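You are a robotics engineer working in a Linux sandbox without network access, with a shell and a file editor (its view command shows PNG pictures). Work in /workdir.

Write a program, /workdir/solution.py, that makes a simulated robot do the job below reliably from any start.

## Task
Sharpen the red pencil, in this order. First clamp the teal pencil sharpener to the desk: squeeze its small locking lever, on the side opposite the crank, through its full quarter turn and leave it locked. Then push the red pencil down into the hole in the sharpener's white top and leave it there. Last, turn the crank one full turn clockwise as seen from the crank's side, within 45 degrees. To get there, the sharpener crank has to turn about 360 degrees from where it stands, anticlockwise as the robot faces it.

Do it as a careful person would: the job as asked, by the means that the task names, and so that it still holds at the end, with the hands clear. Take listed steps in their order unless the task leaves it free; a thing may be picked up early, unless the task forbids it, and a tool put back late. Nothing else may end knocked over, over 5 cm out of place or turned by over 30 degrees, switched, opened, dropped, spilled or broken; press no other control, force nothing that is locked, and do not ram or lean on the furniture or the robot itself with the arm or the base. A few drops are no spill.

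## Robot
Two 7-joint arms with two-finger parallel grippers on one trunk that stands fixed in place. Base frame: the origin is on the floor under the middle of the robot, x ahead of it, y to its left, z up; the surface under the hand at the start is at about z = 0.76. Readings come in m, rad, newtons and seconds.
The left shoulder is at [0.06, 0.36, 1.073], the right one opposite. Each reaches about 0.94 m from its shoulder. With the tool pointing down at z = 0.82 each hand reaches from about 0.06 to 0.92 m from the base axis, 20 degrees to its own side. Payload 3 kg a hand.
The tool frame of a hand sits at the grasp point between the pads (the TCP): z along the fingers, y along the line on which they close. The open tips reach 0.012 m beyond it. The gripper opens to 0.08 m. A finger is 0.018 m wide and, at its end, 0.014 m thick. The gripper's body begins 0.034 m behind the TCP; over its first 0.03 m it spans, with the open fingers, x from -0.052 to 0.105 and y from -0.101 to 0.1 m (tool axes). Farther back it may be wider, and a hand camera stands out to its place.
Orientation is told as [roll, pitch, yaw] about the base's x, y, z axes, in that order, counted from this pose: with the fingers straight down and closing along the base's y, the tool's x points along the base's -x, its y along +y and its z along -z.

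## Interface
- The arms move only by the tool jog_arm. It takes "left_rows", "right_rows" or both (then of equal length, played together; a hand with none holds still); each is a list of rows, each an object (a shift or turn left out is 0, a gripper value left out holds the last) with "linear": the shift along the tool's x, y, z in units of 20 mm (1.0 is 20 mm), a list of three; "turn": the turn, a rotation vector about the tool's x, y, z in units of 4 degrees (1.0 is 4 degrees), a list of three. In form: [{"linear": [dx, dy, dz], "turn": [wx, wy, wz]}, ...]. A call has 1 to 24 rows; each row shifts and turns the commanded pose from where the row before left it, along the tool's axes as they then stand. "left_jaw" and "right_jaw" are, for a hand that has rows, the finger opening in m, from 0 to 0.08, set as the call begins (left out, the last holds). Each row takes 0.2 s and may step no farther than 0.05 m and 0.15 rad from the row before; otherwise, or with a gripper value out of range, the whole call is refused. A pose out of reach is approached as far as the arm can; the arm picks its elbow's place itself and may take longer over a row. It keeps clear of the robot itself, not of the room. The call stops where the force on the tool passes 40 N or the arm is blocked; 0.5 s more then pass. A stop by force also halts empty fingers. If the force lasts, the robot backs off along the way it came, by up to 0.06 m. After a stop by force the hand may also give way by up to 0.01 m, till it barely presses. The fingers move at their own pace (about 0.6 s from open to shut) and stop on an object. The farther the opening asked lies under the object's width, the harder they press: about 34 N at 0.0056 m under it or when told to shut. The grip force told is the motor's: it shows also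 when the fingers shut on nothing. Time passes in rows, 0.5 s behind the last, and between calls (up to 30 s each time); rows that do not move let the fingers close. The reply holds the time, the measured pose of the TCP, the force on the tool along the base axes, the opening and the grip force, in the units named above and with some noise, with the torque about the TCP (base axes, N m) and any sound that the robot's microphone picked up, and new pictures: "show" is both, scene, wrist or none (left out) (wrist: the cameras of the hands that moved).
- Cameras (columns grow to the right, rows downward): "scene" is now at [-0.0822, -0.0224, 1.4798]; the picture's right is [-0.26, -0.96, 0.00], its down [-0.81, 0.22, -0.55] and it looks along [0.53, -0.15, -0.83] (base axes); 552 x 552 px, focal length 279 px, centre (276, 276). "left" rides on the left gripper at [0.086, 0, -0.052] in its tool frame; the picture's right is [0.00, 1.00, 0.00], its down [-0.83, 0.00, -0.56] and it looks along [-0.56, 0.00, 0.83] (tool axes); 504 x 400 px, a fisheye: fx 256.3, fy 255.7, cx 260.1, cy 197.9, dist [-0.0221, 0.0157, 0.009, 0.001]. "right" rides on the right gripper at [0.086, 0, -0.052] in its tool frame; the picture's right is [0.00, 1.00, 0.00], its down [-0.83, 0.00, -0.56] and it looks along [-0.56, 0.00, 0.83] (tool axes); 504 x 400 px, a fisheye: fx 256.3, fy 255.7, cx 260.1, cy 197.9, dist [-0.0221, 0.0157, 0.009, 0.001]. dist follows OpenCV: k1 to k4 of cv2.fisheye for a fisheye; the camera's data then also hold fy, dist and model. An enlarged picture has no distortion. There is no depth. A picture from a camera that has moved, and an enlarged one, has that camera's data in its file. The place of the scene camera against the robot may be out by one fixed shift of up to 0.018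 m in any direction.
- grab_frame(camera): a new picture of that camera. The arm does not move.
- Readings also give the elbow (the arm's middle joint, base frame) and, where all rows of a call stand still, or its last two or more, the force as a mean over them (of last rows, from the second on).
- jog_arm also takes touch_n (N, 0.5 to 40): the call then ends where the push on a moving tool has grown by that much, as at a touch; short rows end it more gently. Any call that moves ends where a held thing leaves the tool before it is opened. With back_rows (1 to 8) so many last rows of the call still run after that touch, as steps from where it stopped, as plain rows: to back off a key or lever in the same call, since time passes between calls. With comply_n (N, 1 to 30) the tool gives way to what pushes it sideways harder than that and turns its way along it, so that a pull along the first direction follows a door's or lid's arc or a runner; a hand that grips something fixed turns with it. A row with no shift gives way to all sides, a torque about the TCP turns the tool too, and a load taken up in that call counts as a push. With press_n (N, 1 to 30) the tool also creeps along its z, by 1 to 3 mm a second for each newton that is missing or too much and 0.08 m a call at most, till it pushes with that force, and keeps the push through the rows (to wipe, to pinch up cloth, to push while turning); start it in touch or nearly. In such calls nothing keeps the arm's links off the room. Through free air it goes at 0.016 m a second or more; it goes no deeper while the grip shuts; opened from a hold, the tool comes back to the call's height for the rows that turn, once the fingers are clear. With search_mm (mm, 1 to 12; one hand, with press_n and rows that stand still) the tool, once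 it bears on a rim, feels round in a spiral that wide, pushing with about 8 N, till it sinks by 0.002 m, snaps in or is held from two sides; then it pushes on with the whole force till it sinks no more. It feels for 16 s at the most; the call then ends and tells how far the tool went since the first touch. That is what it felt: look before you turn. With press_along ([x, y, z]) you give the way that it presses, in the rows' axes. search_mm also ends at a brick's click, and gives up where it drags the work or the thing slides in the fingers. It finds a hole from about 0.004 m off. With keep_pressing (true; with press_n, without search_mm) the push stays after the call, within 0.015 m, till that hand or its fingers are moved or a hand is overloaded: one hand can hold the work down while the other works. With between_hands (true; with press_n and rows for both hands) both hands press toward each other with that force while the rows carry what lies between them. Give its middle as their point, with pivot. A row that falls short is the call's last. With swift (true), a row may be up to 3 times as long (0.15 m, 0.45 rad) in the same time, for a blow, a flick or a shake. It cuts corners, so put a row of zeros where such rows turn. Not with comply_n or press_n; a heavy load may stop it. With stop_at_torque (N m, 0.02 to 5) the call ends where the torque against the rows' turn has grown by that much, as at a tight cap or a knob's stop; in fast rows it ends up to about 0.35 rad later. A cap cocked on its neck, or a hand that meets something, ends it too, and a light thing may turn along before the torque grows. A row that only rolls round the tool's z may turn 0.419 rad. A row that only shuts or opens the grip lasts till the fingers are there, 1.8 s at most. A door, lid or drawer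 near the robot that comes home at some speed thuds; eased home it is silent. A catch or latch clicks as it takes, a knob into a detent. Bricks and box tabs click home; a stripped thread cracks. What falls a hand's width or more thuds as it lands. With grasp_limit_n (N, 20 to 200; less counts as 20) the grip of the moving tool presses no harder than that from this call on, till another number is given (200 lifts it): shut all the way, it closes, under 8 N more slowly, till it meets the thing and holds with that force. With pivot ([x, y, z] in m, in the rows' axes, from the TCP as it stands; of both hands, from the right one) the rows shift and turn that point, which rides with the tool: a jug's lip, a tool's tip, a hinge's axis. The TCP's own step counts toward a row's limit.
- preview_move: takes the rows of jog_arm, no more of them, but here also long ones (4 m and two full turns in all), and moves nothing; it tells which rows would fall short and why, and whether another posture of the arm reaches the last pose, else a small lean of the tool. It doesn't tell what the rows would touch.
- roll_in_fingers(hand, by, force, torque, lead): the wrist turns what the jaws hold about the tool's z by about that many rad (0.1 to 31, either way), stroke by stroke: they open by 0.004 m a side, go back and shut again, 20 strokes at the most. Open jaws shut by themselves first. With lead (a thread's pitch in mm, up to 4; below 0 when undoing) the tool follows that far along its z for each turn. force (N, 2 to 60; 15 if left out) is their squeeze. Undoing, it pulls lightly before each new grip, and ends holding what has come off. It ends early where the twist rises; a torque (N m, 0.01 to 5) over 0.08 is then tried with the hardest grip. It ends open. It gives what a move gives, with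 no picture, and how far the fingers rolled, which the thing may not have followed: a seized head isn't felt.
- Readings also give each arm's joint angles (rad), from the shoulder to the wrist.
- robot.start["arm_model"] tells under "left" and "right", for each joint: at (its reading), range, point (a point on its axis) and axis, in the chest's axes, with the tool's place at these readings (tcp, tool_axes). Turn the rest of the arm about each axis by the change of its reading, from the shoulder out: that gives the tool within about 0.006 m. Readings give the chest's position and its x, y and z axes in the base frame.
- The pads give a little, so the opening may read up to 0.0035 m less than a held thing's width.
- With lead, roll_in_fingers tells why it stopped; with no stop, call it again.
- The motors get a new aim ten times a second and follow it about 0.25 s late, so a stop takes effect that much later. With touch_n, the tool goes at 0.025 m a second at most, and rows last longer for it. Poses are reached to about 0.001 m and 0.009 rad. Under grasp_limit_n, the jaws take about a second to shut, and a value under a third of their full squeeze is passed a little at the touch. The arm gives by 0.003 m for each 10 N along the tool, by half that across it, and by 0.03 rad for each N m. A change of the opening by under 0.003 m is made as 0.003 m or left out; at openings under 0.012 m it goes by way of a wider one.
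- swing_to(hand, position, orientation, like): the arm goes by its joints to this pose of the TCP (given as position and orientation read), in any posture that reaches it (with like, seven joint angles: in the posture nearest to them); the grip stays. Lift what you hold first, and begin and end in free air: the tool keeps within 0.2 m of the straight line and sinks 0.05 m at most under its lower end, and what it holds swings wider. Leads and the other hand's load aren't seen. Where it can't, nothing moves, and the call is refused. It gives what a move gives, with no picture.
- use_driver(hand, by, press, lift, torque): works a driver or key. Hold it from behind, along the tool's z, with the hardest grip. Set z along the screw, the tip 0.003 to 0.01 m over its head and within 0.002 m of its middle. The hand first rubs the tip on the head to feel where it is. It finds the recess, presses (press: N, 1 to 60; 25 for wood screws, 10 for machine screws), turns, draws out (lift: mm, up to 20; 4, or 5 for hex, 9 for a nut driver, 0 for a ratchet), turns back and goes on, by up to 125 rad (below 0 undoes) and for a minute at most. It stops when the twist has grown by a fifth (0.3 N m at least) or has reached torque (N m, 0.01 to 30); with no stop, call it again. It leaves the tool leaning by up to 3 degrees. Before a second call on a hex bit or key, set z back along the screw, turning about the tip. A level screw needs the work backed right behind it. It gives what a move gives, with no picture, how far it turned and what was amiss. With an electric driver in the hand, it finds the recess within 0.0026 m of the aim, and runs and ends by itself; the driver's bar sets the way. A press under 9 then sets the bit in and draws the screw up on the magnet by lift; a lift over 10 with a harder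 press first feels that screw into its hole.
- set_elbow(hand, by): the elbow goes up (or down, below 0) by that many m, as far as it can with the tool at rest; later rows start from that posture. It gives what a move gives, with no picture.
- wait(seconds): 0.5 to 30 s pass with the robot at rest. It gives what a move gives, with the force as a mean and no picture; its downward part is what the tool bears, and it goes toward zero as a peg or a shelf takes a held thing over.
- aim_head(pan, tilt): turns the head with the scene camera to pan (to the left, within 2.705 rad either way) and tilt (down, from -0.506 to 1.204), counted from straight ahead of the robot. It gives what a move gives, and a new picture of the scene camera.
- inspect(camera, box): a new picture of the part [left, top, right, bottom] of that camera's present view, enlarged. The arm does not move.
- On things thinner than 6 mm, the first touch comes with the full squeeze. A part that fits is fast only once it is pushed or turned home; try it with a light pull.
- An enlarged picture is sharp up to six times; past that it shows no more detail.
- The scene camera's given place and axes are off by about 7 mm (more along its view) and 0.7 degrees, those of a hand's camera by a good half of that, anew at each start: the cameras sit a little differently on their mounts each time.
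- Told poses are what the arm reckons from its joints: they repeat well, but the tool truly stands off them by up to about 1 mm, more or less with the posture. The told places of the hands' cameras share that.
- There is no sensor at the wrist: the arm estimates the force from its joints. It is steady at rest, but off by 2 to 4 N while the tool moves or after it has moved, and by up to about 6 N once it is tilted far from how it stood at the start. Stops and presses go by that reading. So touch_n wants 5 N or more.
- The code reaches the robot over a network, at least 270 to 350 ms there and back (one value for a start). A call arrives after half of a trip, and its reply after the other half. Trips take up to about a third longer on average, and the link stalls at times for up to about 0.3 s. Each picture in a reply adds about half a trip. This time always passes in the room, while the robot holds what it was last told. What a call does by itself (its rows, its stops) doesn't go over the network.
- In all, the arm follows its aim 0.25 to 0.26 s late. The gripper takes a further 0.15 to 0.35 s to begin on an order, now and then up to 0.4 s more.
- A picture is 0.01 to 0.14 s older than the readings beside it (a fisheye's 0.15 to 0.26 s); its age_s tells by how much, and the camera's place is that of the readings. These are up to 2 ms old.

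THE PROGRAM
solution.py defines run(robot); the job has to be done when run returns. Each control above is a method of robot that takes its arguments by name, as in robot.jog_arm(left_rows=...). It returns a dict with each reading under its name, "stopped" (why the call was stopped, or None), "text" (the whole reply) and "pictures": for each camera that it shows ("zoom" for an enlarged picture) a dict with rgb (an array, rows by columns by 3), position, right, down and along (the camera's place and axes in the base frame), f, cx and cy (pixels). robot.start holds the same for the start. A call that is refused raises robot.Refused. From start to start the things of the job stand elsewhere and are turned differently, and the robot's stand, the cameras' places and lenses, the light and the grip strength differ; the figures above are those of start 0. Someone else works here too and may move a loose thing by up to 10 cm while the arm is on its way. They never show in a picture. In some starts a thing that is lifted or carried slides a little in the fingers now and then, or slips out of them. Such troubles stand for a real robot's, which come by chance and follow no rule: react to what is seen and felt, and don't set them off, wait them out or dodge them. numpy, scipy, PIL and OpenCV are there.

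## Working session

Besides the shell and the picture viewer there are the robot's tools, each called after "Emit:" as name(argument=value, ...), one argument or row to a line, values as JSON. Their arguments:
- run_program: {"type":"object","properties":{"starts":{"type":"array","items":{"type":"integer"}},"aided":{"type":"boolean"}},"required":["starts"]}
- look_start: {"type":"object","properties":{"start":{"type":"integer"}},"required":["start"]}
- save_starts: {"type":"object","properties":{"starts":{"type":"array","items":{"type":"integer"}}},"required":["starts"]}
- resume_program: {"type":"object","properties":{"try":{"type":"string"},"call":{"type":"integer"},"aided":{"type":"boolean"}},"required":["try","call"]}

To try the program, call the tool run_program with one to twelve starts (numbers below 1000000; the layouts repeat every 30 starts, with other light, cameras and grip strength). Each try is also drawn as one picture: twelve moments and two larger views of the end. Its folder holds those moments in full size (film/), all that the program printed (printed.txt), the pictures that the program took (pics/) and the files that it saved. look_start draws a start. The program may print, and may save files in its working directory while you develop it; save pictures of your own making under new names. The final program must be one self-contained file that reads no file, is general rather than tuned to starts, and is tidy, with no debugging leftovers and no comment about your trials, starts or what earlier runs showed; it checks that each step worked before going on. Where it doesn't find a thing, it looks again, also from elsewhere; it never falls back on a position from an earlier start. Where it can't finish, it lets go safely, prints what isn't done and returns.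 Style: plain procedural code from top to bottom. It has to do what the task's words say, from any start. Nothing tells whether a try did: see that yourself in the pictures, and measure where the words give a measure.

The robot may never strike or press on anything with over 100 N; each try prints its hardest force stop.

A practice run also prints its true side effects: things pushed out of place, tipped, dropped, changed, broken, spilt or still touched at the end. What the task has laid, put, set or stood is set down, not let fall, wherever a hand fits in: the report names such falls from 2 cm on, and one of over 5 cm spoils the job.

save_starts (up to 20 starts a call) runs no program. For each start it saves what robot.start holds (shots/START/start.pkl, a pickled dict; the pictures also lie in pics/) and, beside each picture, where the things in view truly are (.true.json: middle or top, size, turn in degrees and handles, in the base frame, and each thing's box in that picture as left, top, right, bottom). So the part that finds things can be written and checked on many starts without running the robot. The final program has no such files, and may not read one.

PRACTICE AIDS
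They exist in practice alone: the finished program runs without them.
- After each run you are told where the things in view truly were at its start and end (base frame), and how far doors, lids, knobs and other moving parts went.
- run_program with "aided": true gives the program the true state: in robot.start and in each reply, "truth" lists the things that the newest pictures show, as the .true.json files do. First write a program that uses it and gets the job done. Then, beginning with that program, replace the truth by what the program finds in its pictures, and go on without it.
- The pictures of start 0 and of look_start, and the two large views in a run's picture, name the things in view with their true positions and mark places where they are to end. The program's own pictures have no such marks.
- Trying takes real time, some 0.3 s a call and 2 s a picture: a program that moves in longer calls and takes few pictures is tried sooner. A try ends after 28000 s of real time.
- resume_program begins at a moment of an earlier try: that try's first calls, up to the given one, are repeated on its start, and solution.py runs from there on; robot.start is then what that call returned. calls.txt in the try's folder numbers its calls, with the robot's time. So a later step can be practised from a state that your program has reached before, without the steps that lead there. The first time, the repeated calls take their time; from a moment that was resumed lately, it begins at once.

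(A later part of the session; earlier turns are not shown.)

```bash
cd /workdir && cat src/40_see.py src/42_sharp.py src/44_map.py src/46_pencil.py
```

```text
# ---------------------------------------------------------------- pictures

def project(picture, points):
    """The pixels at which the picture shows these points."""
    x, y, z = [(points - picture["position"]) @ picture[axis] for axis in ("right", "down", "along")]
    if "dist" in picture:
        radius = np.hypot(x, y) + 1e-9
        angle = np.arctan2(radius, z)
        scale = angle * np.polyval([*picture["dist"][::-1], 1], angle ** 2) / radius
    else:
        scale = 1 / np.maximum(z, 1e-6)
    return np.stack([picture["f"] * scale * x + picture["cx"], picture.get("fy", picture["f"]) * scale * y + picture["cy"]], -1)


def sample(picture, grid):
    """The picture's colours at a grid of points, NaN where it doesn't show them."""
    pixels = (project(picture, grid) - 0.5).astype(np.float32)
    return cv2.remap(picture["rgb"].astype(np.float32), pixels, None, cv2.INTER_LINEAR, borderValue=(np.nan,) * 3)


def plane_grid(middle, right, down, columns, rows):
    return middle + (np.arange(columns) - (columns - 1) / 2)[:, None] * right + (
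        np.arange(rows) - (rows - 1) / 2)[:, None, None] * down


def shoot(s, camera, target=None, reach=0.11):
    """A new picture of a camera, enlarged round the target if one is given."""
    if target is None:
        picture = call(s, "grab_frame", camera=camera)["pictures"][camera]
    else:
        lens = s["robot"].start["pictures"][camera]
        tool = tool_pose(s, camera)
        axes = dict(zip(("right", "down", "along"), CAMERA_AXES @ tool[:3, :3].T), position=place(tool, CAMERA_AT))
        middle = project({**lens, **axes}, target)
        half = lens["f"] * reach / np.linalg.norm(target - axes["position"])
        box = np.clip([middle - half, middle + half], 0, lens["rgb"].shape[1::-1]).round().astype(int)
        picture = call(s, "inspect", camera=camera, box=box.ravel().tolist())["pictures"]["zoom"]
    picture = dict(picture, camera=camera, told=picture["position"], turned=np.eye(3),
                   arms={hand: (tool_pose(s, hand), arm_body(s, hand, joints_of(s, hand))[1], grip_width(s, hand))
                         for hand in SIDE})
    if camera in SIDE:
        picture["turned"] = tool_pose(s, camera)[:3, :3]
    keep(s, picture)  #DBG
    return corrected(picture, s["offsets"])


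def corrected(picture, offsets):
    """The picture with its camera's place put right by the offset found for that camera's mount."""
    return dict(picture, position=picture["told"] + picture["turned"] @ offsets[picture["camera"]])


def look_poses(target, azimuths, dips, distances):
    """Tool poses from which the hand's camera looks at the target, for all mixes of these values."""
    tools = leaning([0], np.array(dips) - CAMERA_DIP, azimuths)
    return np.concatenate([shift(target) @ tools @ shift(-CAMERA_AT - distance * CAMERA_AXES[2]) for distance in distances])


def look_from(s, hand, poses, bias=0):
    """Takes the hand to the cheapest of these poses. False if none is safe."""
    paths = travel(hand, tool_pose(s, hand), poses, 6)
    costs = rate(s, hand, paths, fingers(grip_width(s, hand)))[0] + bias
    if costs.min() > 1.5:
        return False
    go(s, hand, paths[costs.argmin()], FAST)
    stand(s, hand, 1)
    return True


def ray_depth(solid, pose, origin, rays):
    """How far along each ray it meets the solid that stands at the pose; inf where it doesn't."""
    middle, half, axis = solid
    start = (place(np.linalg.inv(pose), origin) - middle) / half
    ways = np.moveaxis((rays @ pose[:3, :3] + 1e-9) / half, -1, 0)
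    spans = [(-start[k] / ways[k], 1 / np.abs(ways[k])) for k in range(3) if axis in (None, k)]
    if axis is not None:
        i, j = axis - 1, axis - 2
        square = ways[i] ** 2 + ways[j] ** 2
        centre = -(start[i] * ways[i] + start[j] * ways[j]) / square
        spans.append((centre, np.sqrt(np.maximum(centre ** 2 - (start[i] ** 2 + start[j] ** 2 - 1) / square, 0))))
    near = np.maximum.reduce([centre - width for centre, width in spans])
    far = np.minimum.reduce([centre + width for centre, width in spans])
    return np.where((near < far) & (near > 0), near, np.inf)


def unhidden(picture, grid):
    """The picture's colours at a grid of points, NaN where one of the robot's hands is in the way."""
    step = 1 + len(grid) // 150
    rays = grid[step // 2::step, step // 2::step] - picture["position"]
    hidden = np.zeros(rays.shape[:2], bool)
    for hand, (tool, _, opening) in picture["arms"].items():
        for middle, half, axis in fingers(opening) + HAND[:2 if hand == picture["camera"] else None]:
            hidden |= ray_depth((middle, np.add(half, 0.005), axis), tool, picture["position"], rays) < 1
    colours = sample(picture, grid)
    colours[cv2.resize(hidden.astype(np.uint8), grid.shape[1::-1]) > 0] = np.nan
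    return colours


# ---------------------------------------------------------------- seeing the sharpener

def colour_classes(colours):
    """For each pixel how teal, white and black it is, from -1 to 1; 0 where it isn't seen."""
    red, green, blue = np.moveaxis(colours, -1, 0)
    bright = colours.max(-1) + 10
    teal = np.minimum.reduce([(green - red) / bright - 0.12, (green - blue) / bright + 0.16,
                              (blue - green) / bright + 0.3, (bright - 50) / 200]) / 0.1
    white = np.minimum((0.26 - np.ptp(colours, axis=-1) / bright) / 0.08, (bright - 120) / 30)
    black = np.minimum((95 - bright) / 25, -teal)
    return np.nan_to_num(np.clip(np.stack([teal, np.minimum(white, -teal), black], -1), -1, 1)).astype(np.float32)


def patch_of(picture, pose, cell, slack):
    """The part of a picture round the sharpener, in cells of a given size at the sharpener's distance."""
    middle = place(pose, SHARPENER_MIDDLE)
    along = unit(middle - picture["position"])
    right = unit(np.cross(along, Z))
    steps = cell * np.array([right, np.cross(along, right)])
    margin = int(slack / cell)
    size = int(0.17 / cell) + 2 * margin
    grid = plane_grid(middle, *steps, size, size)
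    return {"picture": picture, "classes": colour_classes(unhidden(picture, grid)), "middle": middle, "steps": steps,
            "rays": grid[margin:-margin, margin:-margin] - picture["position"], "margin": margin, "cell": cell}


def drawing(patch, pose, lever, crank):
    """Where the sharpener would show teal, white and black in the patch."""
    parts = [(pose, solid, colour) for solid, colour in PAINTED]
    parts += [(pose @ turn(lever * X, LEVER_HUB), solid, colour) for solid, colour in ((TAB, WHITE), (STEM, STEEL))]
    parts += [(pose @ turn(-crank * X, CRANK_HUB), solid, colour) for solid, colour in ((HANDLE, WHITE), (WEB, STEEL))]
    depths = np.array([ray_depth(solid, at, patch["picture"]["position"], patch["rays"]) for at, solid, _ in parts])
    colours = np.array([colour for *_, colour in parts], np.float32)
    return colours[depths.argmin(0)] * np.isfinite(depths.min(0))[..., None]


def peak_of(values):
    """The place of the highest value, in fractions of a step."""
    best = int(np.clip(np.argmax(values), 1, len(values) - 2))
    before, here, after = values[best - 1:best + 2]
    return best + np.clip(0.5 * (after - before) / max(2 * here - before - after, 1e-9), -1, 1)


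def match(patch, pose, lever, crank):
    """The area on which the drawing agrees with the patch where it fits best, and where its middle is then."""
    scores = cv2.matchTemplate(patch["classes"], drawing(patch, pose, lever, crank), cv2.TM_CCORR)
    scores = cv2.GaussianBlur(scores, (0, 0), 1)
    cells = np.array([peak_of(scores.max(0)), peak_of(scores.max(1))]) - patch["margin"]
    return scores.max() * patch["cell"] ** 2, patch["middle"] + cells @ patch["steps"]


def best_angle(patches, angles, state):
    """The angle at which the sharpener's drawing fits best; state gives pose, lever and crank for an angle."""
    scores = [sum(match(patch, *state(angle))[0] for patch in patches) for angle in angles]
    return np.interp(peak_of(scores), range(len(angles)), angles)


def fit_sharpener(s, pictures, cell, slack, spins, calibrate=False):
    """Moves the sharpener's pose to where the pictures show it. Gives how well they agree with it, 1 at best.

    With calibrate, the offsets of the cameras from their told places are fitted too.
    """
    pose = s["sharpener"]
    patches = [patch_of(corrected(picture, s["offsets"]), pose, cell, slack) for picture in pictures]
    pose = pose @ turn(best_angle(patches, spins * DEG, lambda spin: (pose @ turn(spin * Z), s["lever"], s["crank"])) * Z)
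    scores, middles = zip(*[match(patch, pose, s["lever"], s["crank"]) for patch in patches])
    sights = [unit(middle - patch["picture"]["position"]) for middle, patch in zip(middles, patches)]

    def offsets_of(values):
        return {**s["offsets"], **dict(zip(SIDE, values[2:].reshape(-1, 3)))}

    def misses(values):
        middle = [*values[:2], DESK_Z + SHARPENER_MIDDLE[2]]
        off = [np.cross(middle - corrected(picture, offsets_of(values))["position"], sight)
               for picture, sight in zip(pictures, sights)]
        return np.concatenate(off + [0.1 * values[2:]])

    values = least_squares(misses, [*pose[:2, 3], *[0] * 6 * calibrate], loss="soft_l1", f_scale=0.002).x
    s["res"] = misses(values)[:3 * len(pictures)]  #DBG
    s["sharpener"], s["offsets"] = moved_to(pose, [*values[:2], DESK_Z]), offsets_of(values)
    seen = [(drawing(patch, pose, s["lever"], s["crank"]).sum(-1) * patch["classes"].any(-1)[
        patch["margin"]:-patch["margin"], patch["margin"]:-patch["margin"]]).sum() for patch in patches]
    return sum(scores) / (sum(seen) * cell ** 2 + 1e-4)


def spot_sharpener(s, pictures):
    """Finds the sharpener roughly, anywhere on the desk. False if the pictures don't show it."""
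    grid = plane_grid(np.array([0.55, 0, DESK_Z + BODY[0][2]]), 0.005 * X, 0.005 * Y, 160, 240)
    teal = sum(np.maximum(colour_classes(unhidden(picture, grid))[..., 0], 0) for picture in pictures)
    teal = cv2.GaussianBlur(teal, (0, 0), 6)
    for _ in range(5):
        spot = grid[np.unravel_index(teal.argmax(), teal.shape)]
        teal[np.linalg.norm(grid - spot, axis=-1) < 0.08] = 0
        s["sharpener"] = shift([*spot[:2], DESK_Z])
        fit_sharpener(s, pictures, 0.003, 0.04, np.arange(-15, 376, 15))
        if fit_sharpener(s, pictures, 0.002, 0.015, np.arange(-20, 21, 5)) > 0.45:
            return True
    return False


# ---------------------------------------------------------------- mapping the other things

def stereo(first, second):
    """A depth picture from two pictures taken side by side, and the points that it shows."""
    focal, reach, size = 220, 96, 560
    base = second["position"] - first["position"]
    right = unit(base)
    down = unit(np.cross(first["along"], right))
    rays = plane_grid(np.cross(right, down), right / focal, down / focal, size + 2 * reach, size)
    views = [unhidden(picture, picture["position"] + rays) for picture in (first, second)]
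    matcher = cv2.StereoSGBM_create(0, reach, 5, 600, 2400, 1, 31, 10, 60, 1, cv2.STEREO_SGBM_MODE_SGBM_3WAY)
    disparity = matcher.compute(*[np.nan_to_num(view).astype(np.uint8) for view in views]) / 16
    seen = [ndimage.minimum_filter(np.isfinite(view[..., 0]), 9) for view in views]
    rows, columns = np.indices(disparity.shape)
    good = seen[0] & seen[1][rows, columns - disparity.clip(0).astype(int)] & (disparity > 4)
    depth = focal * np.linalg.norm(base) / np.where(good, disparity, np.nan)
    points = first["position"] + rays[good] * depth[good, None]
    for _, balls, _ in first["arms"].values():
        points = points[spatial.distance.cdist(points, balls).min(1) > 2.5 * BALL]
    return {"position": first["position"], "right": right, "down": down, "along": np.cross(right, down), "f": focal,
            "cx": size / 2 + reach, "cy": size / 2, "depth": depth.astype(np.float32)}, points.astype(np.float32)


def map_room(s, pairs):
    """Notes for each cell of the map how far it is from the nearest other thing that stands on the desk."""
    views, clouds = zip(*[stereo(*[corrected(picture, s["offsets"]) for picture in pair]) for pair in pairs])
    edges = [corner + MAP_CELL * np.arange(count + 1) for corner, count in zip(MAP_CORNER, MAP_SHAPE)]
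    cells = np.argwhere(sum(np.histogramdd(cloud, edges)[0] for cloud in clouds) >= 4)
    points = MAP_CORNER + (cells + 0.5) * MAP_CELL
    hits = passes = 0
    for view in views:
        pixels = project(view, points).T[::-1]
        beyond = ndimage.map_coordinates(view["depth"], pixels - 0.5, order=0, cval=np.nan)
        beyond = beyond - (points - view["position"]) @ view["along"]
        hits, passes = hits + (np.abs(beyond) < 0.012), passes + (beyond > 0.012)
    own = distance_to(s["solids"], place(np.linalg.inv(s["sharpener"]), points)) < 0.025
    free = np.ones(MAP_SHAPE, bool)
    free[tuple(cells[(hits >= 2) & (hits > passes / 2) & ~own & (points[:, 2] > DESK_Z + 0.025)].T)] = False
    groups, _ = ndimage.label(~free, np.ones((3, 3, 3)))
    free |= np.bincount(groups.ravel())[groups] < 12
    s["room"] = (ndimage.distance_transform_edt(free) * MAP_CELL).astype(np.float32)


# ---------------------------------------------------------------- seeing the pencil

def red_ridges(colours, cell):
    """How much redder than its surroundings each pixel is, counting only what is as thin as a pencil."""
    red = cv2.GaussianBlur(np.nan_to_num(colours @ np.float32([1, -2, 1])), (0, 0), 0.001 / cell)
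    return cv2.morphologyEx(red, cv2.MORPH_TOPHAT, cv2.getStructuringElement(cv2.MORPH_ELLIPSE, (int(0.016 / cell) | 1,) * 2))


def red_line(picture, plane, reach, angles, avoid=()):
    """The likeliest place for the pencil's red part in the xy of the plane: its strength and its pose."""
    cell = 0.0015
    grid = plane_grid(plane[:3, 3], cell * plane[:3, 0], cell * plane[:3, 1], *[int(2 * r / cell) for r in reach])
    ridges = np.minimum(red_ridges(unhidden(picture, grid), cell), 80)
    for pose in avoid:
        ridges[np.linalg.norm(grid - pose[:3, 3], axis=-1) < 0.06] = 0
    window = plane_grid(np.zeros(3), cell * X, cell * Y, 115, 115)
    options = []
    for angle in np.array(angles) * DEG:
        along, across, _ = np.abs(np.moveaxis(place(turn(-angle * Z), window), -1, 0))
        kernel = (across < 0.003) * (2.0 * (along < RED_LENGTH / 2) - (along < 0.085)) - 0.25 * (
            (np.abs(across - 0.012) < 0.003) & (along < RED_LENGTH / 2))
        response = cv2.filter2D(ridges, -1, kernel / (kernel > 0).sum(), borderType=cv2.BORDER_CONSTANT)
        options.append((response.max(), angle, response.argmax()))
    strength, angle, index = max(options)
    return strength, moved_to(plane @ turn(angle * Z), grid.reshape(-1, 3)[index])


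def trace(picture, line):
    """Sets a line found by red_line exactly on the red. Gives its pose and where along its x the red is seen."""
    cell = 0.0005
    along, across = np.arange(-200, 201) * cell, np.arange(-40, 41) * cell
    for _ in range(2):
        grid = plane_grid(line[:3, 3], cell * line[:3, 0], cell * line[:3, 1], len(along), len(across))
        ridges = red_ridges(unhidden(picture, grid), cell) * (np.abs(across) < 0.009)[:, None]
        level = np.percentile(ridges.max(0), 70)
        red = ndimage.binary_opening(ridges[34:47].mean(0) > max(0.35 * level, 20), np.ones(10))
        if red.sum() < 40:
            break
        weights = np.clip(ridges[:, red] / ridges[:, red].max(0) - 0.3, 0, 0.3)
        middles = across @ weights / weights.sum(0)
        slope, offset = least_squares(lambda v: v[0] * along[red] + v[1] - middles, [0, 0], loss="cauchy", f_scale=0.0005).x
        line = line @ shift(offset * Y) @ turn(slope * Z)
    return line, along[red]


def cone_contrast(picture, line):
    """How much the place beyond the red's +x end looks like a point of bare wood."""
    grid = plane_grid(place(line, (RED_LENGTH / 2 + 0.007, 0, 0)), 0.001 * line[:3, 0], 0.001 * line[:3, 1], 7, 19)
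    colours = sample(picture, grid).mean(1)
    steps = colours[8:11].mean(0) - np.array([colours[:4].mean(0), colours[-4:].mean(0)])
    return np.nan_to_num(max(steps[:, 1].min(), 2 * (steps[:, 1] - steps[:, 2]).min()))


def lying_pencil(pictures, near):
    """The pose of the pencil on the desk near a place, x toward its point; None if it isn't seen there."""
    lines, lead = [], 0
    for picture in pictures:
        line, red = trace(picture, red_line(picture, shift(near[:3, 3]), (0.13, 0.13), range(0, 180, 3))[1])
        dbg_list.append((len(red) * 0.5, np.ptp(red) * 1000 if len(red) else 0))  #DBG
        if len(red) > 220 and abs(np.ptp(red) - RED_LENGTH) < 0.012:
            line = line @ shift((red[0] + red[-1]) / 2 * X)
            if lines and line[:3, 0] @ lines[0][:3, 0] < 0:
                line = line @ turn(np.pi * Z)
            lead += cone_contrast(picture, line) - cone_contrast(picture, line @ turn(np.pi * Z))
            lines.append(line)
    dbg_list.append(float(lead))  #DBG
    if not lines:
        return None, 0
    line = between(lines[0], lines[-1], 0.5) @ turn(np.pi * (lead < 0) * Z)
    return line @ shift((PENCIL_LENGTH - RED_LENGTH) / 2 * X), abs(lead)


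def upright_pencil(picture, middle):
    """The pencil that stands about upright near a place, as the picture shows it in a plane that faces it.

    Gives the lower and the upper end of its red, or None.
    """
    facing = unit((middle - picture["position"]) * (1, 1, 0))
    plane = shift(middle)
    plane[:3, :3] = np.transpose([Z, np.cross(facing, Z), facing])
    line, red = trace(picture, red_line(picture, plane, (0.11, 0.06), range(-36, 37, 3))[1])
    return place(line, np.outer(red[[0, -1]], X)) if len(red) > 120 else None
```

```bash
cd /workdir && cat src/60_job.py src/80_dbg.py src/90_aided.py src/91_collect.py ld.py dat.py
```

```text
# ---------------------------------------------------------------- clamping the sharpener

def roomy_place(s):
    """Where the sharpener should stand for both hands to have room: as it is, or a few centimetres off."""
    def cost_at(pose):
        there = supposing(s, sharpener=pose)
        crowded = lack(room_gap(s, place(pose, skin(s["solids"], 0.02))).min(), 0.04, 0.02)
        return lever_choice(there)[0] + crank_choice(there)[0] + crowded

    here = s["sharpener"]
    options = [(cost_at(here) - 1.5, here)]
    if options[0][0] > 1.5:
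        for way, spin in itertools.product((135, 180, 225), (-22, 0, 22)):
            there = shift(0.038 * place(turn(way * DEG * Z), X)) @ here @ turn(spin * DEG * Z)
            options.append((cost_at(there), there))
    dbg(s, "places", np.array([option[0] for option in options]))  #DBG
    return min(options, key=lambda option: option[0])[1]


def take_cap(s, hand, route):
    """Grips the sharpener by its cap. False, with the hand back at rest, if it was no longer there."""
    arrive(s, hand, route, 0.08)
    if sharpener_stayed(s, hand):
        go(s, hand, route[WAY + 1:])
        stand(s, hand, 6, jaw=0, grasp_limit_n=200)
        dbg(s, "cap", grip_width(s, hand))  #DBG
        if abs(grip_width(s, hand) - 2 * CAP[1][0]) < 0.005:
            return True
        stand(s, hand, 5, jaw=0.08)
    leave(s, hand, route)
    return False


def move_sharpener(s, goal):
    """Lifts the sharpener just clear of the desk and stands it at the goal."""
    works = hold_works()
    options = []
    for hand in SIDE:
        at_goal = rate(supposing(s, sharpener=goal), hand, goal @ works, fingers(0.08))[0]
        costs, routes, _ = best_routes(s, hand, s["sharpener"] @ works, at_goal, fingers(0.08))
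        options.append((costs[0], hand, routes[0]))
    _, hand, route = min(options, key=lambda option: option[0])
    if not take_cap(s, hand, route):
        return False
    change = goal @ np.linalg.inv(s["sharpener"])
    lift = shift(0.004 * Z)
    jog(s, hand, [route[-1], lift @ route[-1], lift @ change @ route[-1], change @ route[-1]], CREEP)
    stand(s, hand, 5, jaw=0.08)
    leave(s, hand, change @ route)
    s["sharpener"] = goal
    return True


def push_lever(s):
    """One hand presses the sharpener onto the desk while the other pushes the lever over."""
    cost, pusher, hold = lever_choice(s)
    holder = OTHER[pusher]
    dbg(s, "lever", cost, pusher, describe(s, hold[-1]))  #DBG
    if not take_cap(s, holder, hold):
        return
    press_down(s, holder, 12, 8, keep_pressing=True)
    costs, routes, joints = lever_routes(s, pusher)
    route = routes[0]
    dbg(s, "push", costs[0], why(s), describe(s, route[-1]), joints[0, WAY])  #DBG
    arrive(s, pusher, route, 0)
    go(s, pusher, route[WAY + 1:WAY + 2])
    if jog(s, pusher, route[WAY + 1:], CREEP):
        dbg(s, "pushed", s["now"][pusher + "_contact_force"], truths(s))  #DBG
        press_down(s, pusher, 24, 8)
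        dbg(s, "pressed", s["now"][pusher + "_contact_force"], (tool_pose(s, pusher) - route[-1])[:3, 3] * 1000, truths(s))  #DBG
    go(s, pusher, [shift(0.015 * Z) @ tool_pose(s, pusher)])
    leave(s, pusher, route)
    stand(s, holder, 5, jaw=0.08)
    leave(s, holder, hold)


def clamp(s):
    placed = False
    for _ in range(6):
        measure_sharpener(s)
        if s["lever"] > 84 * DEG:
            return
        if not placed:
            goal = roomy_place(s)
            placed = goal is s["sharpener"]
            if not placed:
                placed = move_sharpener(s, goal)
                continue
        push_lever(s)
    raise Upset("the lever would not go over")


# ---------------------------------------------------------------- the pencil

def pick_pose(pencil, facing):
    """Fingers straight down round the pencil's back half, with its point along the tool's x times facing."""
    return pencil @ turn(np.pi * (facing > 0) * Z) @ FINGERS_DOWN @ shift((-facing * GRIP_BACK, 0, -PENCIL_DEPTH))


def insert_routes(s, hand, facing):
    """Ways to bring the pencil upright over the hole, from where it can be pushed in."""
    middle = np.array([facing * GRIP_BACK, 0, PENCIL_DEPTH])
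    pencil = (middle, (PENCIL_LENGTH / 2, 0.004, 0.004), 0)
    upright = leaning([0], [-90 * facing], range(-170, 190, 10)) @ shift(-middle)
    over = shift(place(s["sharpener"], HOLE_MOUTH) + (PENCIL_LENGTH / 2 + HOVER) * Z) @ upright[:, None]
    pushed_in = rate(s, hand, shift(-(HOVER + HOLE_DEPTH) * Z) @ over, fingers(0.04))[0]
    return best_routes(s, hand, over, pushed_in, [pencil])


def pick_pencil(s):
    """Picks the pencil up. Gives the hand and the way round that it was taken."""
    find_pencil(s)
    options = []
    for hand, facing in itertools.product(SIDE, (-1, 1)):
        works = np.array([[shift(height * Z) @ pick_pose(s["pencil"], facing) for height in (0.08, 0.03)]])
        costs, routes, _ = best_routes(s, hand, works)
        dbg(s, "pick", hand, facing, costs[0], why(s), "|", insert_routes(s, hand, facing)[0][0], why(s))  #DBG
        options.append((costs[0] + insert_routes(s, hand, facing)[0][0], hand, facing, routes[0]))
    _, hand, facing, route = min(options, key=lambda option: option[0])
    arrive(s, hand, route, 0.03)
    if pencil_stayed(s, hand):
        grip = pick_pose(s["pencil"], facing)
        go(s, hand, [shift(0.03 * Z) @ grip], MEDIUM)
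        go(s, hand, [grip])
        stand(s, hand, 6, jaw=0, grasp_limit_n=200)
        jog(s, hand, [grip, shift(0.03 * Z) @ grip])
        dbg(s, "picked", grip_width(s, hand))  #DBG
    go(s, hand, [shift(0.15 * Z) @ route[WAY]], MEDIUM)
    return hand, facing


def holds_pencil(s, hand):
    return 0.004 < grip_width(s, hand) < 0.0095


def push_pencil_in(s, hand, facing):
    costs, routes, _ = insert_routes(s, hand, facing)
    route = routes[0]
    dbg(s, "insert", costs[0], why(s), describe(s, route[-1]))  #DBG
    arrive(s, hand, route)
    for _ in range(3):
        point, way, hole = see_held_pencil(s, hand, facing)
        dbg(s, "held", (point - hole) * 1000, way)  #DBG
        tool = tool_pose(s, hand)
        go(s, hand, [shift(hole + 0.008 * Z - point) @ turn(np.cross(way, -Z), point) @ tool])
    tool = tool_pose(s, hand)
    for k in range(10):
        jog(s, hand, [tool, shift(-0.005 * Z) @ tool], CREEP)
        call(s, "wait", seconds=0.5)
        dbg(s, "in", k, s["now"][hand + "_contact_force"], (tool_pose(s, hand) - tool)[:3, 3] * 1000, truths(s, "pencil"))  #DBG
    stand(s, hand, 5, jaw=0.04)
    go(s, hand, [tool_pose(s, hand) @ shift(-0.04 * Z)])
    go(s, hand, [shift(0.1 * Z) @ tool_pose(s, hand)], MEDIUM)
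    park(s, hand)


def insert_pencil(s):
    for _ in range(4):
        try:
            hand, facing = pick_pencil(s)
            push_pencil_in(s, hand, facing)
            break
        except Upset as problem:
            for hand in SIDE:
                park(s, hand)
    s["solids"] = s["solids"] + [STANDING_PENCIL]


# ---------------------------------------------------------------- the crank

def turn_crank(s, goal):
    """Turns the crank on to the goal, stroke by stroke, taking a new hold of the handle for each."""
    _, hand, camera_outside = crank_choice(s)
    s["solids"] = HOUSING + [STANDING_PENCIL]
    count = int(np.ceil((goal - s["crank"]) / STROKE - 0.2))
    sweep = (goal - s["crank"]) / count
    costs, routes, _ = handle_routes(s, hand, sweep, camera_outside)
    dbg(s, "crank", hand, camera_outside, costs[0], why(s))  #DBG
    arrive(s, hand, routes[0], 0.03)
    go(s, hand, routes[0][WAY + 1:WAY + 2])
    for _ in range(count):
        stroke = next_stroke(s, hand, sweep, camera_outside)
        go(s, hand, stroke[:1], MEDIUM)
        stand(s, hand, 6, jaw=0, grasp_limit_n=20)
        width = grip_width(s, hand)
        jog(s, hand, stroke, CREEP)
        dbg(s, "stroke", describe(s, stroke[0]), why(s), width, grip_width(s, hand), s["now"][hand + "_contact_force"], truths(s))  #DBG
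        stand(s, hand, 3, jaw=0.03)
        s["crank"] += sweep
    go(s, hand, [clear_of_handle(s) @ tool_pose(s, hand)])
    go(s, hand, [shift(0.08 * Z) @ tool_pose(s, hand)], MEDIUM)
    park(s, hand)


def run(robot):
    s = {"robot": robot, "now": dict(robot.start), "arms": robot.start["arm_model"], "lever": 0.0, "crank": 0.0,
         "chest": shift(robot.start["chest position"]), "solids": HOUSING + [WEB, HANDLE, TAB],
         "offsets": {camera: np.zeros(3) for camera in ("scene", *SIDE)}}
    s["chest"][:3, :3] = np.transpose(robot.start["chest axes"])
    try:
        survey(s)
        clamp(s)
        insert_pencil(s)
        turn_crank(s, 2 * np.pi)
    except Upset as problem:
        print("Not done:", problem)
np.set_printoptions(precision=2,suppress=True,linewidth=200)
def dbg(s,*a):
    print(f"{s['now']['time_s']:.0f}",*[f'{x:.4g}' if isinstance(x,float) else x for x in a])
def why(s):
    return ' '.join(f'{n}{c:.1f}' for n,c in zip('miss lim elb shp shpB desk deskB arm room roomB'.split(),s['costs'][:,0]) if c>0.15)
def describe(s,T):
    z=(np.linalg.inv(s['sharpener'])@T)[:3,2]; return f'z{z} yaw{np.degrees(np.arctan2(-T[0,1],T[1,1])):.0f}'
def things(s,name,fresh=True):
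    if 'truth' not in s['robot'].start: return []
    if fresh: s['truth']=s['robot'].grab_frame(camera='scene')['truth']
    if fresh is None: s['truth']=s['robot'].start['truth']
    t=s['truth']; t=t['things'] if isinstance(t,dict) else t
    return [x for x in t if x['name']==name]
def red(s,fresh=True):
    return [t for t in things(s,'coloured pencil',fresh) if not(t['yaw']==90 and t['centre'][1]<-0.33 and t['tilt']==0)]
def truths(s,what=''):
    if what: return [(t['centre'],t['yaw'],t['tilt']) for t in red(s)]
    return [t['now'] for k,n in enumerate(('suction lever','sharpener crank')) for t in things(s,n,k==0)]+[(t['centre'],t['yaw'],t['tilt']) for t in things(s,'pencil sharpener',False)]
def keep(s,picture):
    import pickle
    s['n']=s.get('n',0)+1
    pickle.dump(dict(picture,tag=s.get('tag'),truth=s['now'].get('truth'),time=s['now']['time_s']),open(f"p{s['n']:03d}.pkl",'wb'))
dbg_list=[]
def seg(P,a,b):
    a=np.array(a);b=np.array(b);t=np.clip((P-a)@(b-a)/((b-a)@(b-a)),0,1);return np.linalg.norm(P-a-t[...,None]*(b-a),axis=-1)
def true_room(P):
    def cyl(x,y,r,top): return distance_to([((x,y,0.76),(r,r,top-0.76),2)],P)
    return np.minimum.reduce([cyl(.74,-.16,.032,.823),cyl(.67,-.27,.03,.838),cyl(.86,-.18,.06,.792),cyl(.9,.12,.085,.785),seg(P,(.9,.12,.78),(.912,.163,1.03))-.012,seg(P,(.912,.163,1.03),(.83,-.05,1.19))-.01,
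        seg(P,(.826,-.055,1.19),(.82,-.08,1.13))-.035, distance_to([((.82,-.095,1.10),(.072,.072,.025),2)],P),cyl(.462,.468,.12,.806),cyl(.7,-.6,.09,.87),cyl(.93,-.28,.05,.95),0.96-P[...,0]])
def survey(s):
    for h in SIDE: park(s,h)
    call(s,'aim_head',pan=0,tilt=0.9)
    s['truth']=s['robot'].start['truth']; c=things(s,'scribbled card',False)
    off=np.array(c[0]['centre'])-[0.6,0.26,0.76] if c else np.array(things(s,'rubber stamp',False)[0]['centre'])-[0.67,-0.27,0.799]
    G=np.stack(np.meshgrid(*[np.arange(n) for n in MAP_SHAPE],indexing='ij'),-1).astype(np.float32)*MAP_CELL+MAP_CORNER+MAP_CELL/2
    s['room']=true_room(G-off)
def measure_sharpener(s):
    t=things(s,'pencil sharpener')[0]
    s['sharpener']=shift([*t['centre'][:2],0.76])@turn((t['yaw']-90)*DEG*Z)
    for t in things(s,'suction lever',False): s['lever']=t['now']*DEG
    dbg(s,'true',truths(s))
def sharpener_stayed(s,hand):
    t=things(s,'pencil sharpener')
    return not t or np.linalg.norm(t[0]['centre'][:2]-s['sharpener'][:2,3])<0.003
def find_pencil(s):
    t=red(s)[0]; s['pencil']=shift([*t['centre'][:2],0.764])@turn(t['yaw']*DEG*Z)
def pencil_stayed(s,hand):
    s['truth']=s['robot'].grab_frame(camera=hand)['truth']
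    t=red(s,False)[0]; s['pencil']=shift([*t['centre'][:2],0.764])@turn(t['yaw']*DEG*Z); return True
def see_held_pencil(s,hand,facing):
    T=tool_pose(s,hand); dbg(s,truths(s,'p'),place(T,(facing*GRIP_BACK,0,PENCIL_DEPTH))*1000)
    return place(T,(facing*(GRIP_BACK+.074),0,PENCIL_DEPTH)),facing*T[:3,0],place(s['sharpener'],HOLE_MOUTH)
def clamp(s):
    import pickle
    pickle.dump({k:v for k,v in s['robot'].start.items() if k!='pictures'},open('start.pkl','wb'))
    s['tag']='scene'; shoot(s,'scene')
    for hand in SIDE:
        s['tag']='map'
        for y in (0.3,0.06) if hand=='left' else (-0.36,-0.12):
            T=shift((0.54,y,1.2))@leaning([0],[-22],[0])[0]
            go(s,hand,travel(hand,tool_pose(s,hand),T,4),FAST,0.08)
            for d in [(0,0,0),0.04*CAMERA_AXES[0],-0.03*CAMERA_AXES[0],0.035*CAMERA_AXES[1]]:
                go(s,hand,[T@shift(d)]*2,FAST); shoot(s,hand)
        park(s,hand)
    t=things(s,'sharpener hole',None)[0]; s['sharpener']=shift([*t['top'][:2],0.76])@turn((t['yaw']-90)*DEG*Z)
    t=red(s,None)[0]; s['pencil']=shift([*t['centre'][:2],0.764])@turn(t['yaw']*DEG*Z)
    target=place(s['sharpener'],(0,0,0.07))+np.random.randn(3)*[.008,.008,0]
    for hand in SIDE:
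        s['tag']='sharp'
        for az in (80,45,5):
            azs=-SIDE[hand]*(az+np.array([0,-12,12,-24]))
            poses=look_poses(target,azs,[45,35],[0.3,0.26])
            ok=look_from(s,hand,poses,np.arange(len(poses))*0.03); dbg(s,hand,az,ok,why(s))
            if ok: shoot(s,hand,target)
        if hand=='left':
            s['tag']='pencil'
            for f in (-1,1):
                if look_from(s,hand,(shift(0.1*Z)@pick_pose(s['pencil'],f))[None]): shoot(s,hand); break
            go(s,hand,[shift(0.1*Z)@tool_pose(s,hand)],FAST)
        park(s,hand)
    raise Upset('end')
import sys,time,glob as _g
for _f in sorted(_g.glob('/workdir/src/[0-6]*.py'))+['/workdir/src/80_dbg.py']: exec(compile(open(_f).read(),_f,'exec'))
from dat import *
import an0
def fresh(): return {'lever':0.,'crank':0.,'offsets':{c:np.zeros(3) for c in ('scene','left','right')}}
def true_pose(n):
    c,yaw,off,pc,py=an0.layout(n%30); return shift([c[0],c[1],.76])@turn(yaw*Z)
def err(s,T):
    return np.r_[(s['sharpener']-T)[:2,3]*1000,np.degrees(rotvec_of(np.linalg.inv(T)@s['sharpener'])[2])]
import pickle,glob,numpy as np,cv2
def load(run,tag=None):
    L=[pickle.load(open(f,'rb')) for f in sorted(glob.glob(f'/workdir/runs/{run}/p[0-9]*.pkl'))]
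    return [p for p in L if tag is None or p['tag']==tag]
def grid(ims,cols,out,size=None):
    if size: ims=[cv2.resize(i,size,interpolation=cv2.INTER_AREA) for i in ims]
    ims=[np.nan_to_num(i).clip(0,255).astype(np.uint8) for i in ims]
    ims=[i if i.ndim==3 else np.dstack([i]*3) for i in ims]
    while len(ims)%cols: ims.append(ims[0]*0)
    cv2.imwrite(out,np.vstack([np.hstack(ims[i:i+cols]) for i in range(0,len(ims),cols)])[...,::-1])
```

```bash
cd /workdir && cat t3.py t4.py t5.py | head -150; ls runs; ls runs/014_start4 runs/016_start31 | head -80
```

```text
from ld import *
ims=[]
G=np.stack(np.meshgrid(*[np.arange(n) for n in MAP_SHAPE],indexing='ij'),-1).astype(np.float32)*MAP_CELL+MAP_CORNER+MAP_CELL/2
for n in (31,44,68,54,36,59):
    L=load(f'016_start{n}'); s=fresh(); s['solids']=HOUSING+[WEB,HANDLE,TAB]; P=[p for p in L if p['tag']=='sharp']; M=[p for p in L if p['tag']=='map']
    spot_sharpener(s,M[::4]); t=time.time()
    map_room(s,[(M[i+a],M[i+b]) for i in range(0,16,4) for a,b in itertools.combinations((1,2,3),2)])
    off=an0.layout(n%30)[2]; R=an0.room(G,off,distance_to); Tm=np.minimum.reduce(list(R.values()))
    occ=s['room']==0
    print(n,f'{time.time()-t:.1f}s','phantoms',(occ&(Tm>0.03)).sum(),{k:(np.percentile((s['room']-R[k])[(R[k]>.02)&(R[k]<.04)&(G[...,2]>.8)&(G[...,0]<.86)],[50,90,100])*1000).round().tolist() for k in ('timer','stamp','lamp')})
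    def view(ax):
        a=np.zeros(occ.max(ax).shape+(3,)); a[(Tm<0).max(ax)]=(70,70,70); a[occ.max(ax)]+=(0,150,0); a[(occ&(Tm>.03)).max(ax)]=(255,0,0); return a
    top=view(2)[::-1,::-1]; side=view(1).transpose(1,0,2)[::-1]
    ims.append(cv2.resize(np.vstack([top,np.pad(side,((2,0),(32,33),(0,0)))]),None,fx=3,fy=3,interpolation=0))
grid(ims,3,'v/a.png')
grid([p['rgb'][::-1,::-1] for p in M[::4]],2,'v/b.png')
from ld import *
ims=[]
for n in (31,44,68,54,36,59):
    L=load(f'016_start{n}'); c,yaw,off,pc,py=an0.layout(n%30); R=turn(py*Z)[:3,:3]
    g=plane_grid(np.array([*pc[:2],.764]),.0003*R[:,0],-.0003*R[:,1],600,130)
    for p in L:
        if p['tag'] in('pencil','scene'): ims.append(sample(p,g))
    st=an0.start(n%30); 
    h=max(SIDE,key=lambda h:np.isfinite(sample(st['pictures'][h],g)).mean()-abs(st[h+'_position'][1]-pc[1])); ims.append(sample(st['pictures'][h],g))
    while len(ims)%3: ims.append(ims[-1]*0)
grid(ims,3,'v/a.png')
from ld import *
def perr(P,n):
    c,yaw,off,pc,py=an0.layout(n%30); T=shift([*pc[:2],.764])@turn(py*Z); D=np.linalg.inv(T)@P
    return np.r_[D[:2,3]*1000,np.degrees(rotvec_of(D)[2])]
for n in (31,44,68,54,36,59):
    L=load(f'016_start{n}'); s=fresh(); P=[p for p in L if p['tag']=='sharp']
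    spot_sharpener(s,[p for p in L if p['tag']=='map'][::4]); fit_sharpener(s,P,0.0015,0.015,np.arange(-9,10,3),True)
    t=time.time(); st,line=red_line(L[0],shift([.5,-.05,.764]),(.35,.55),range(0,180,4)); t=time.time()-t
    dbg_list.clear(); pen,lead=lying_pencil([corrected(p,s['offsets']) for p in L if p['tag']=='pencil'],line)
    print(n,f'{st:.0f} {t:.1f}s',perr(line,n),pen is not None and perr(pen,n),dbg_list)
for n in range(30):
    st=an0.start(n); out=[]
    for c,p in st['pictures'].items():
        p=dict(p,camera=c,arms={h:(tool_pose({'now':st},h),None,.08) for h in SIDE})
        k,line=red_line(p,shift([.5,-.05,.764]),(.35,.55),range(0,180,4)); e=np.linalg.norm(perr(line,n)[:2])
        o=f'{c[0]} {k:3.0f} {e:4.0f}'
        if e<40:
            pen,lead=lying_pencil([p],line); o+=' none' if pen is None else f' {lead:3.0f}{"!" if abs(perr(pen,n)[2])>20 else " "}'
        out.append(o.ljust(16))
    print(n,'|'.join(out))
003_start21
003_start29
004_start29
005_start29
006_start2
006_start4
007_start4
008_start4
009_start4
010_start4
011_start4
012_start4
013_start4
014_start4
015_start1
015_start14
015_start24
015_start8
016_start31
016_start36
016_start44
016_start54
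016_start59
016_start68
runs/014_start4:
calls.txt
film
film.png
pics
printed.txt
solution.py

runs/016_start31:
calls.txt
film
film.png
p001.pkl
p002.pkl
p003.pkl
p004.pkl
p005.pkl
p006.pkl
p007.pkl
p008.pkl
p009.pkl
p010.pkl
p011.pkl
p012.pkl
p013.pkl
p014.pkl
p015.pkl
p016.pkl
p017.pkl
p018.pkl
p019.pkl
p020.pkl
p021.pkl
p022.pkl
p023.pkl
p024.pkl
pics
printed.txt
solution.py
start.pkl
```

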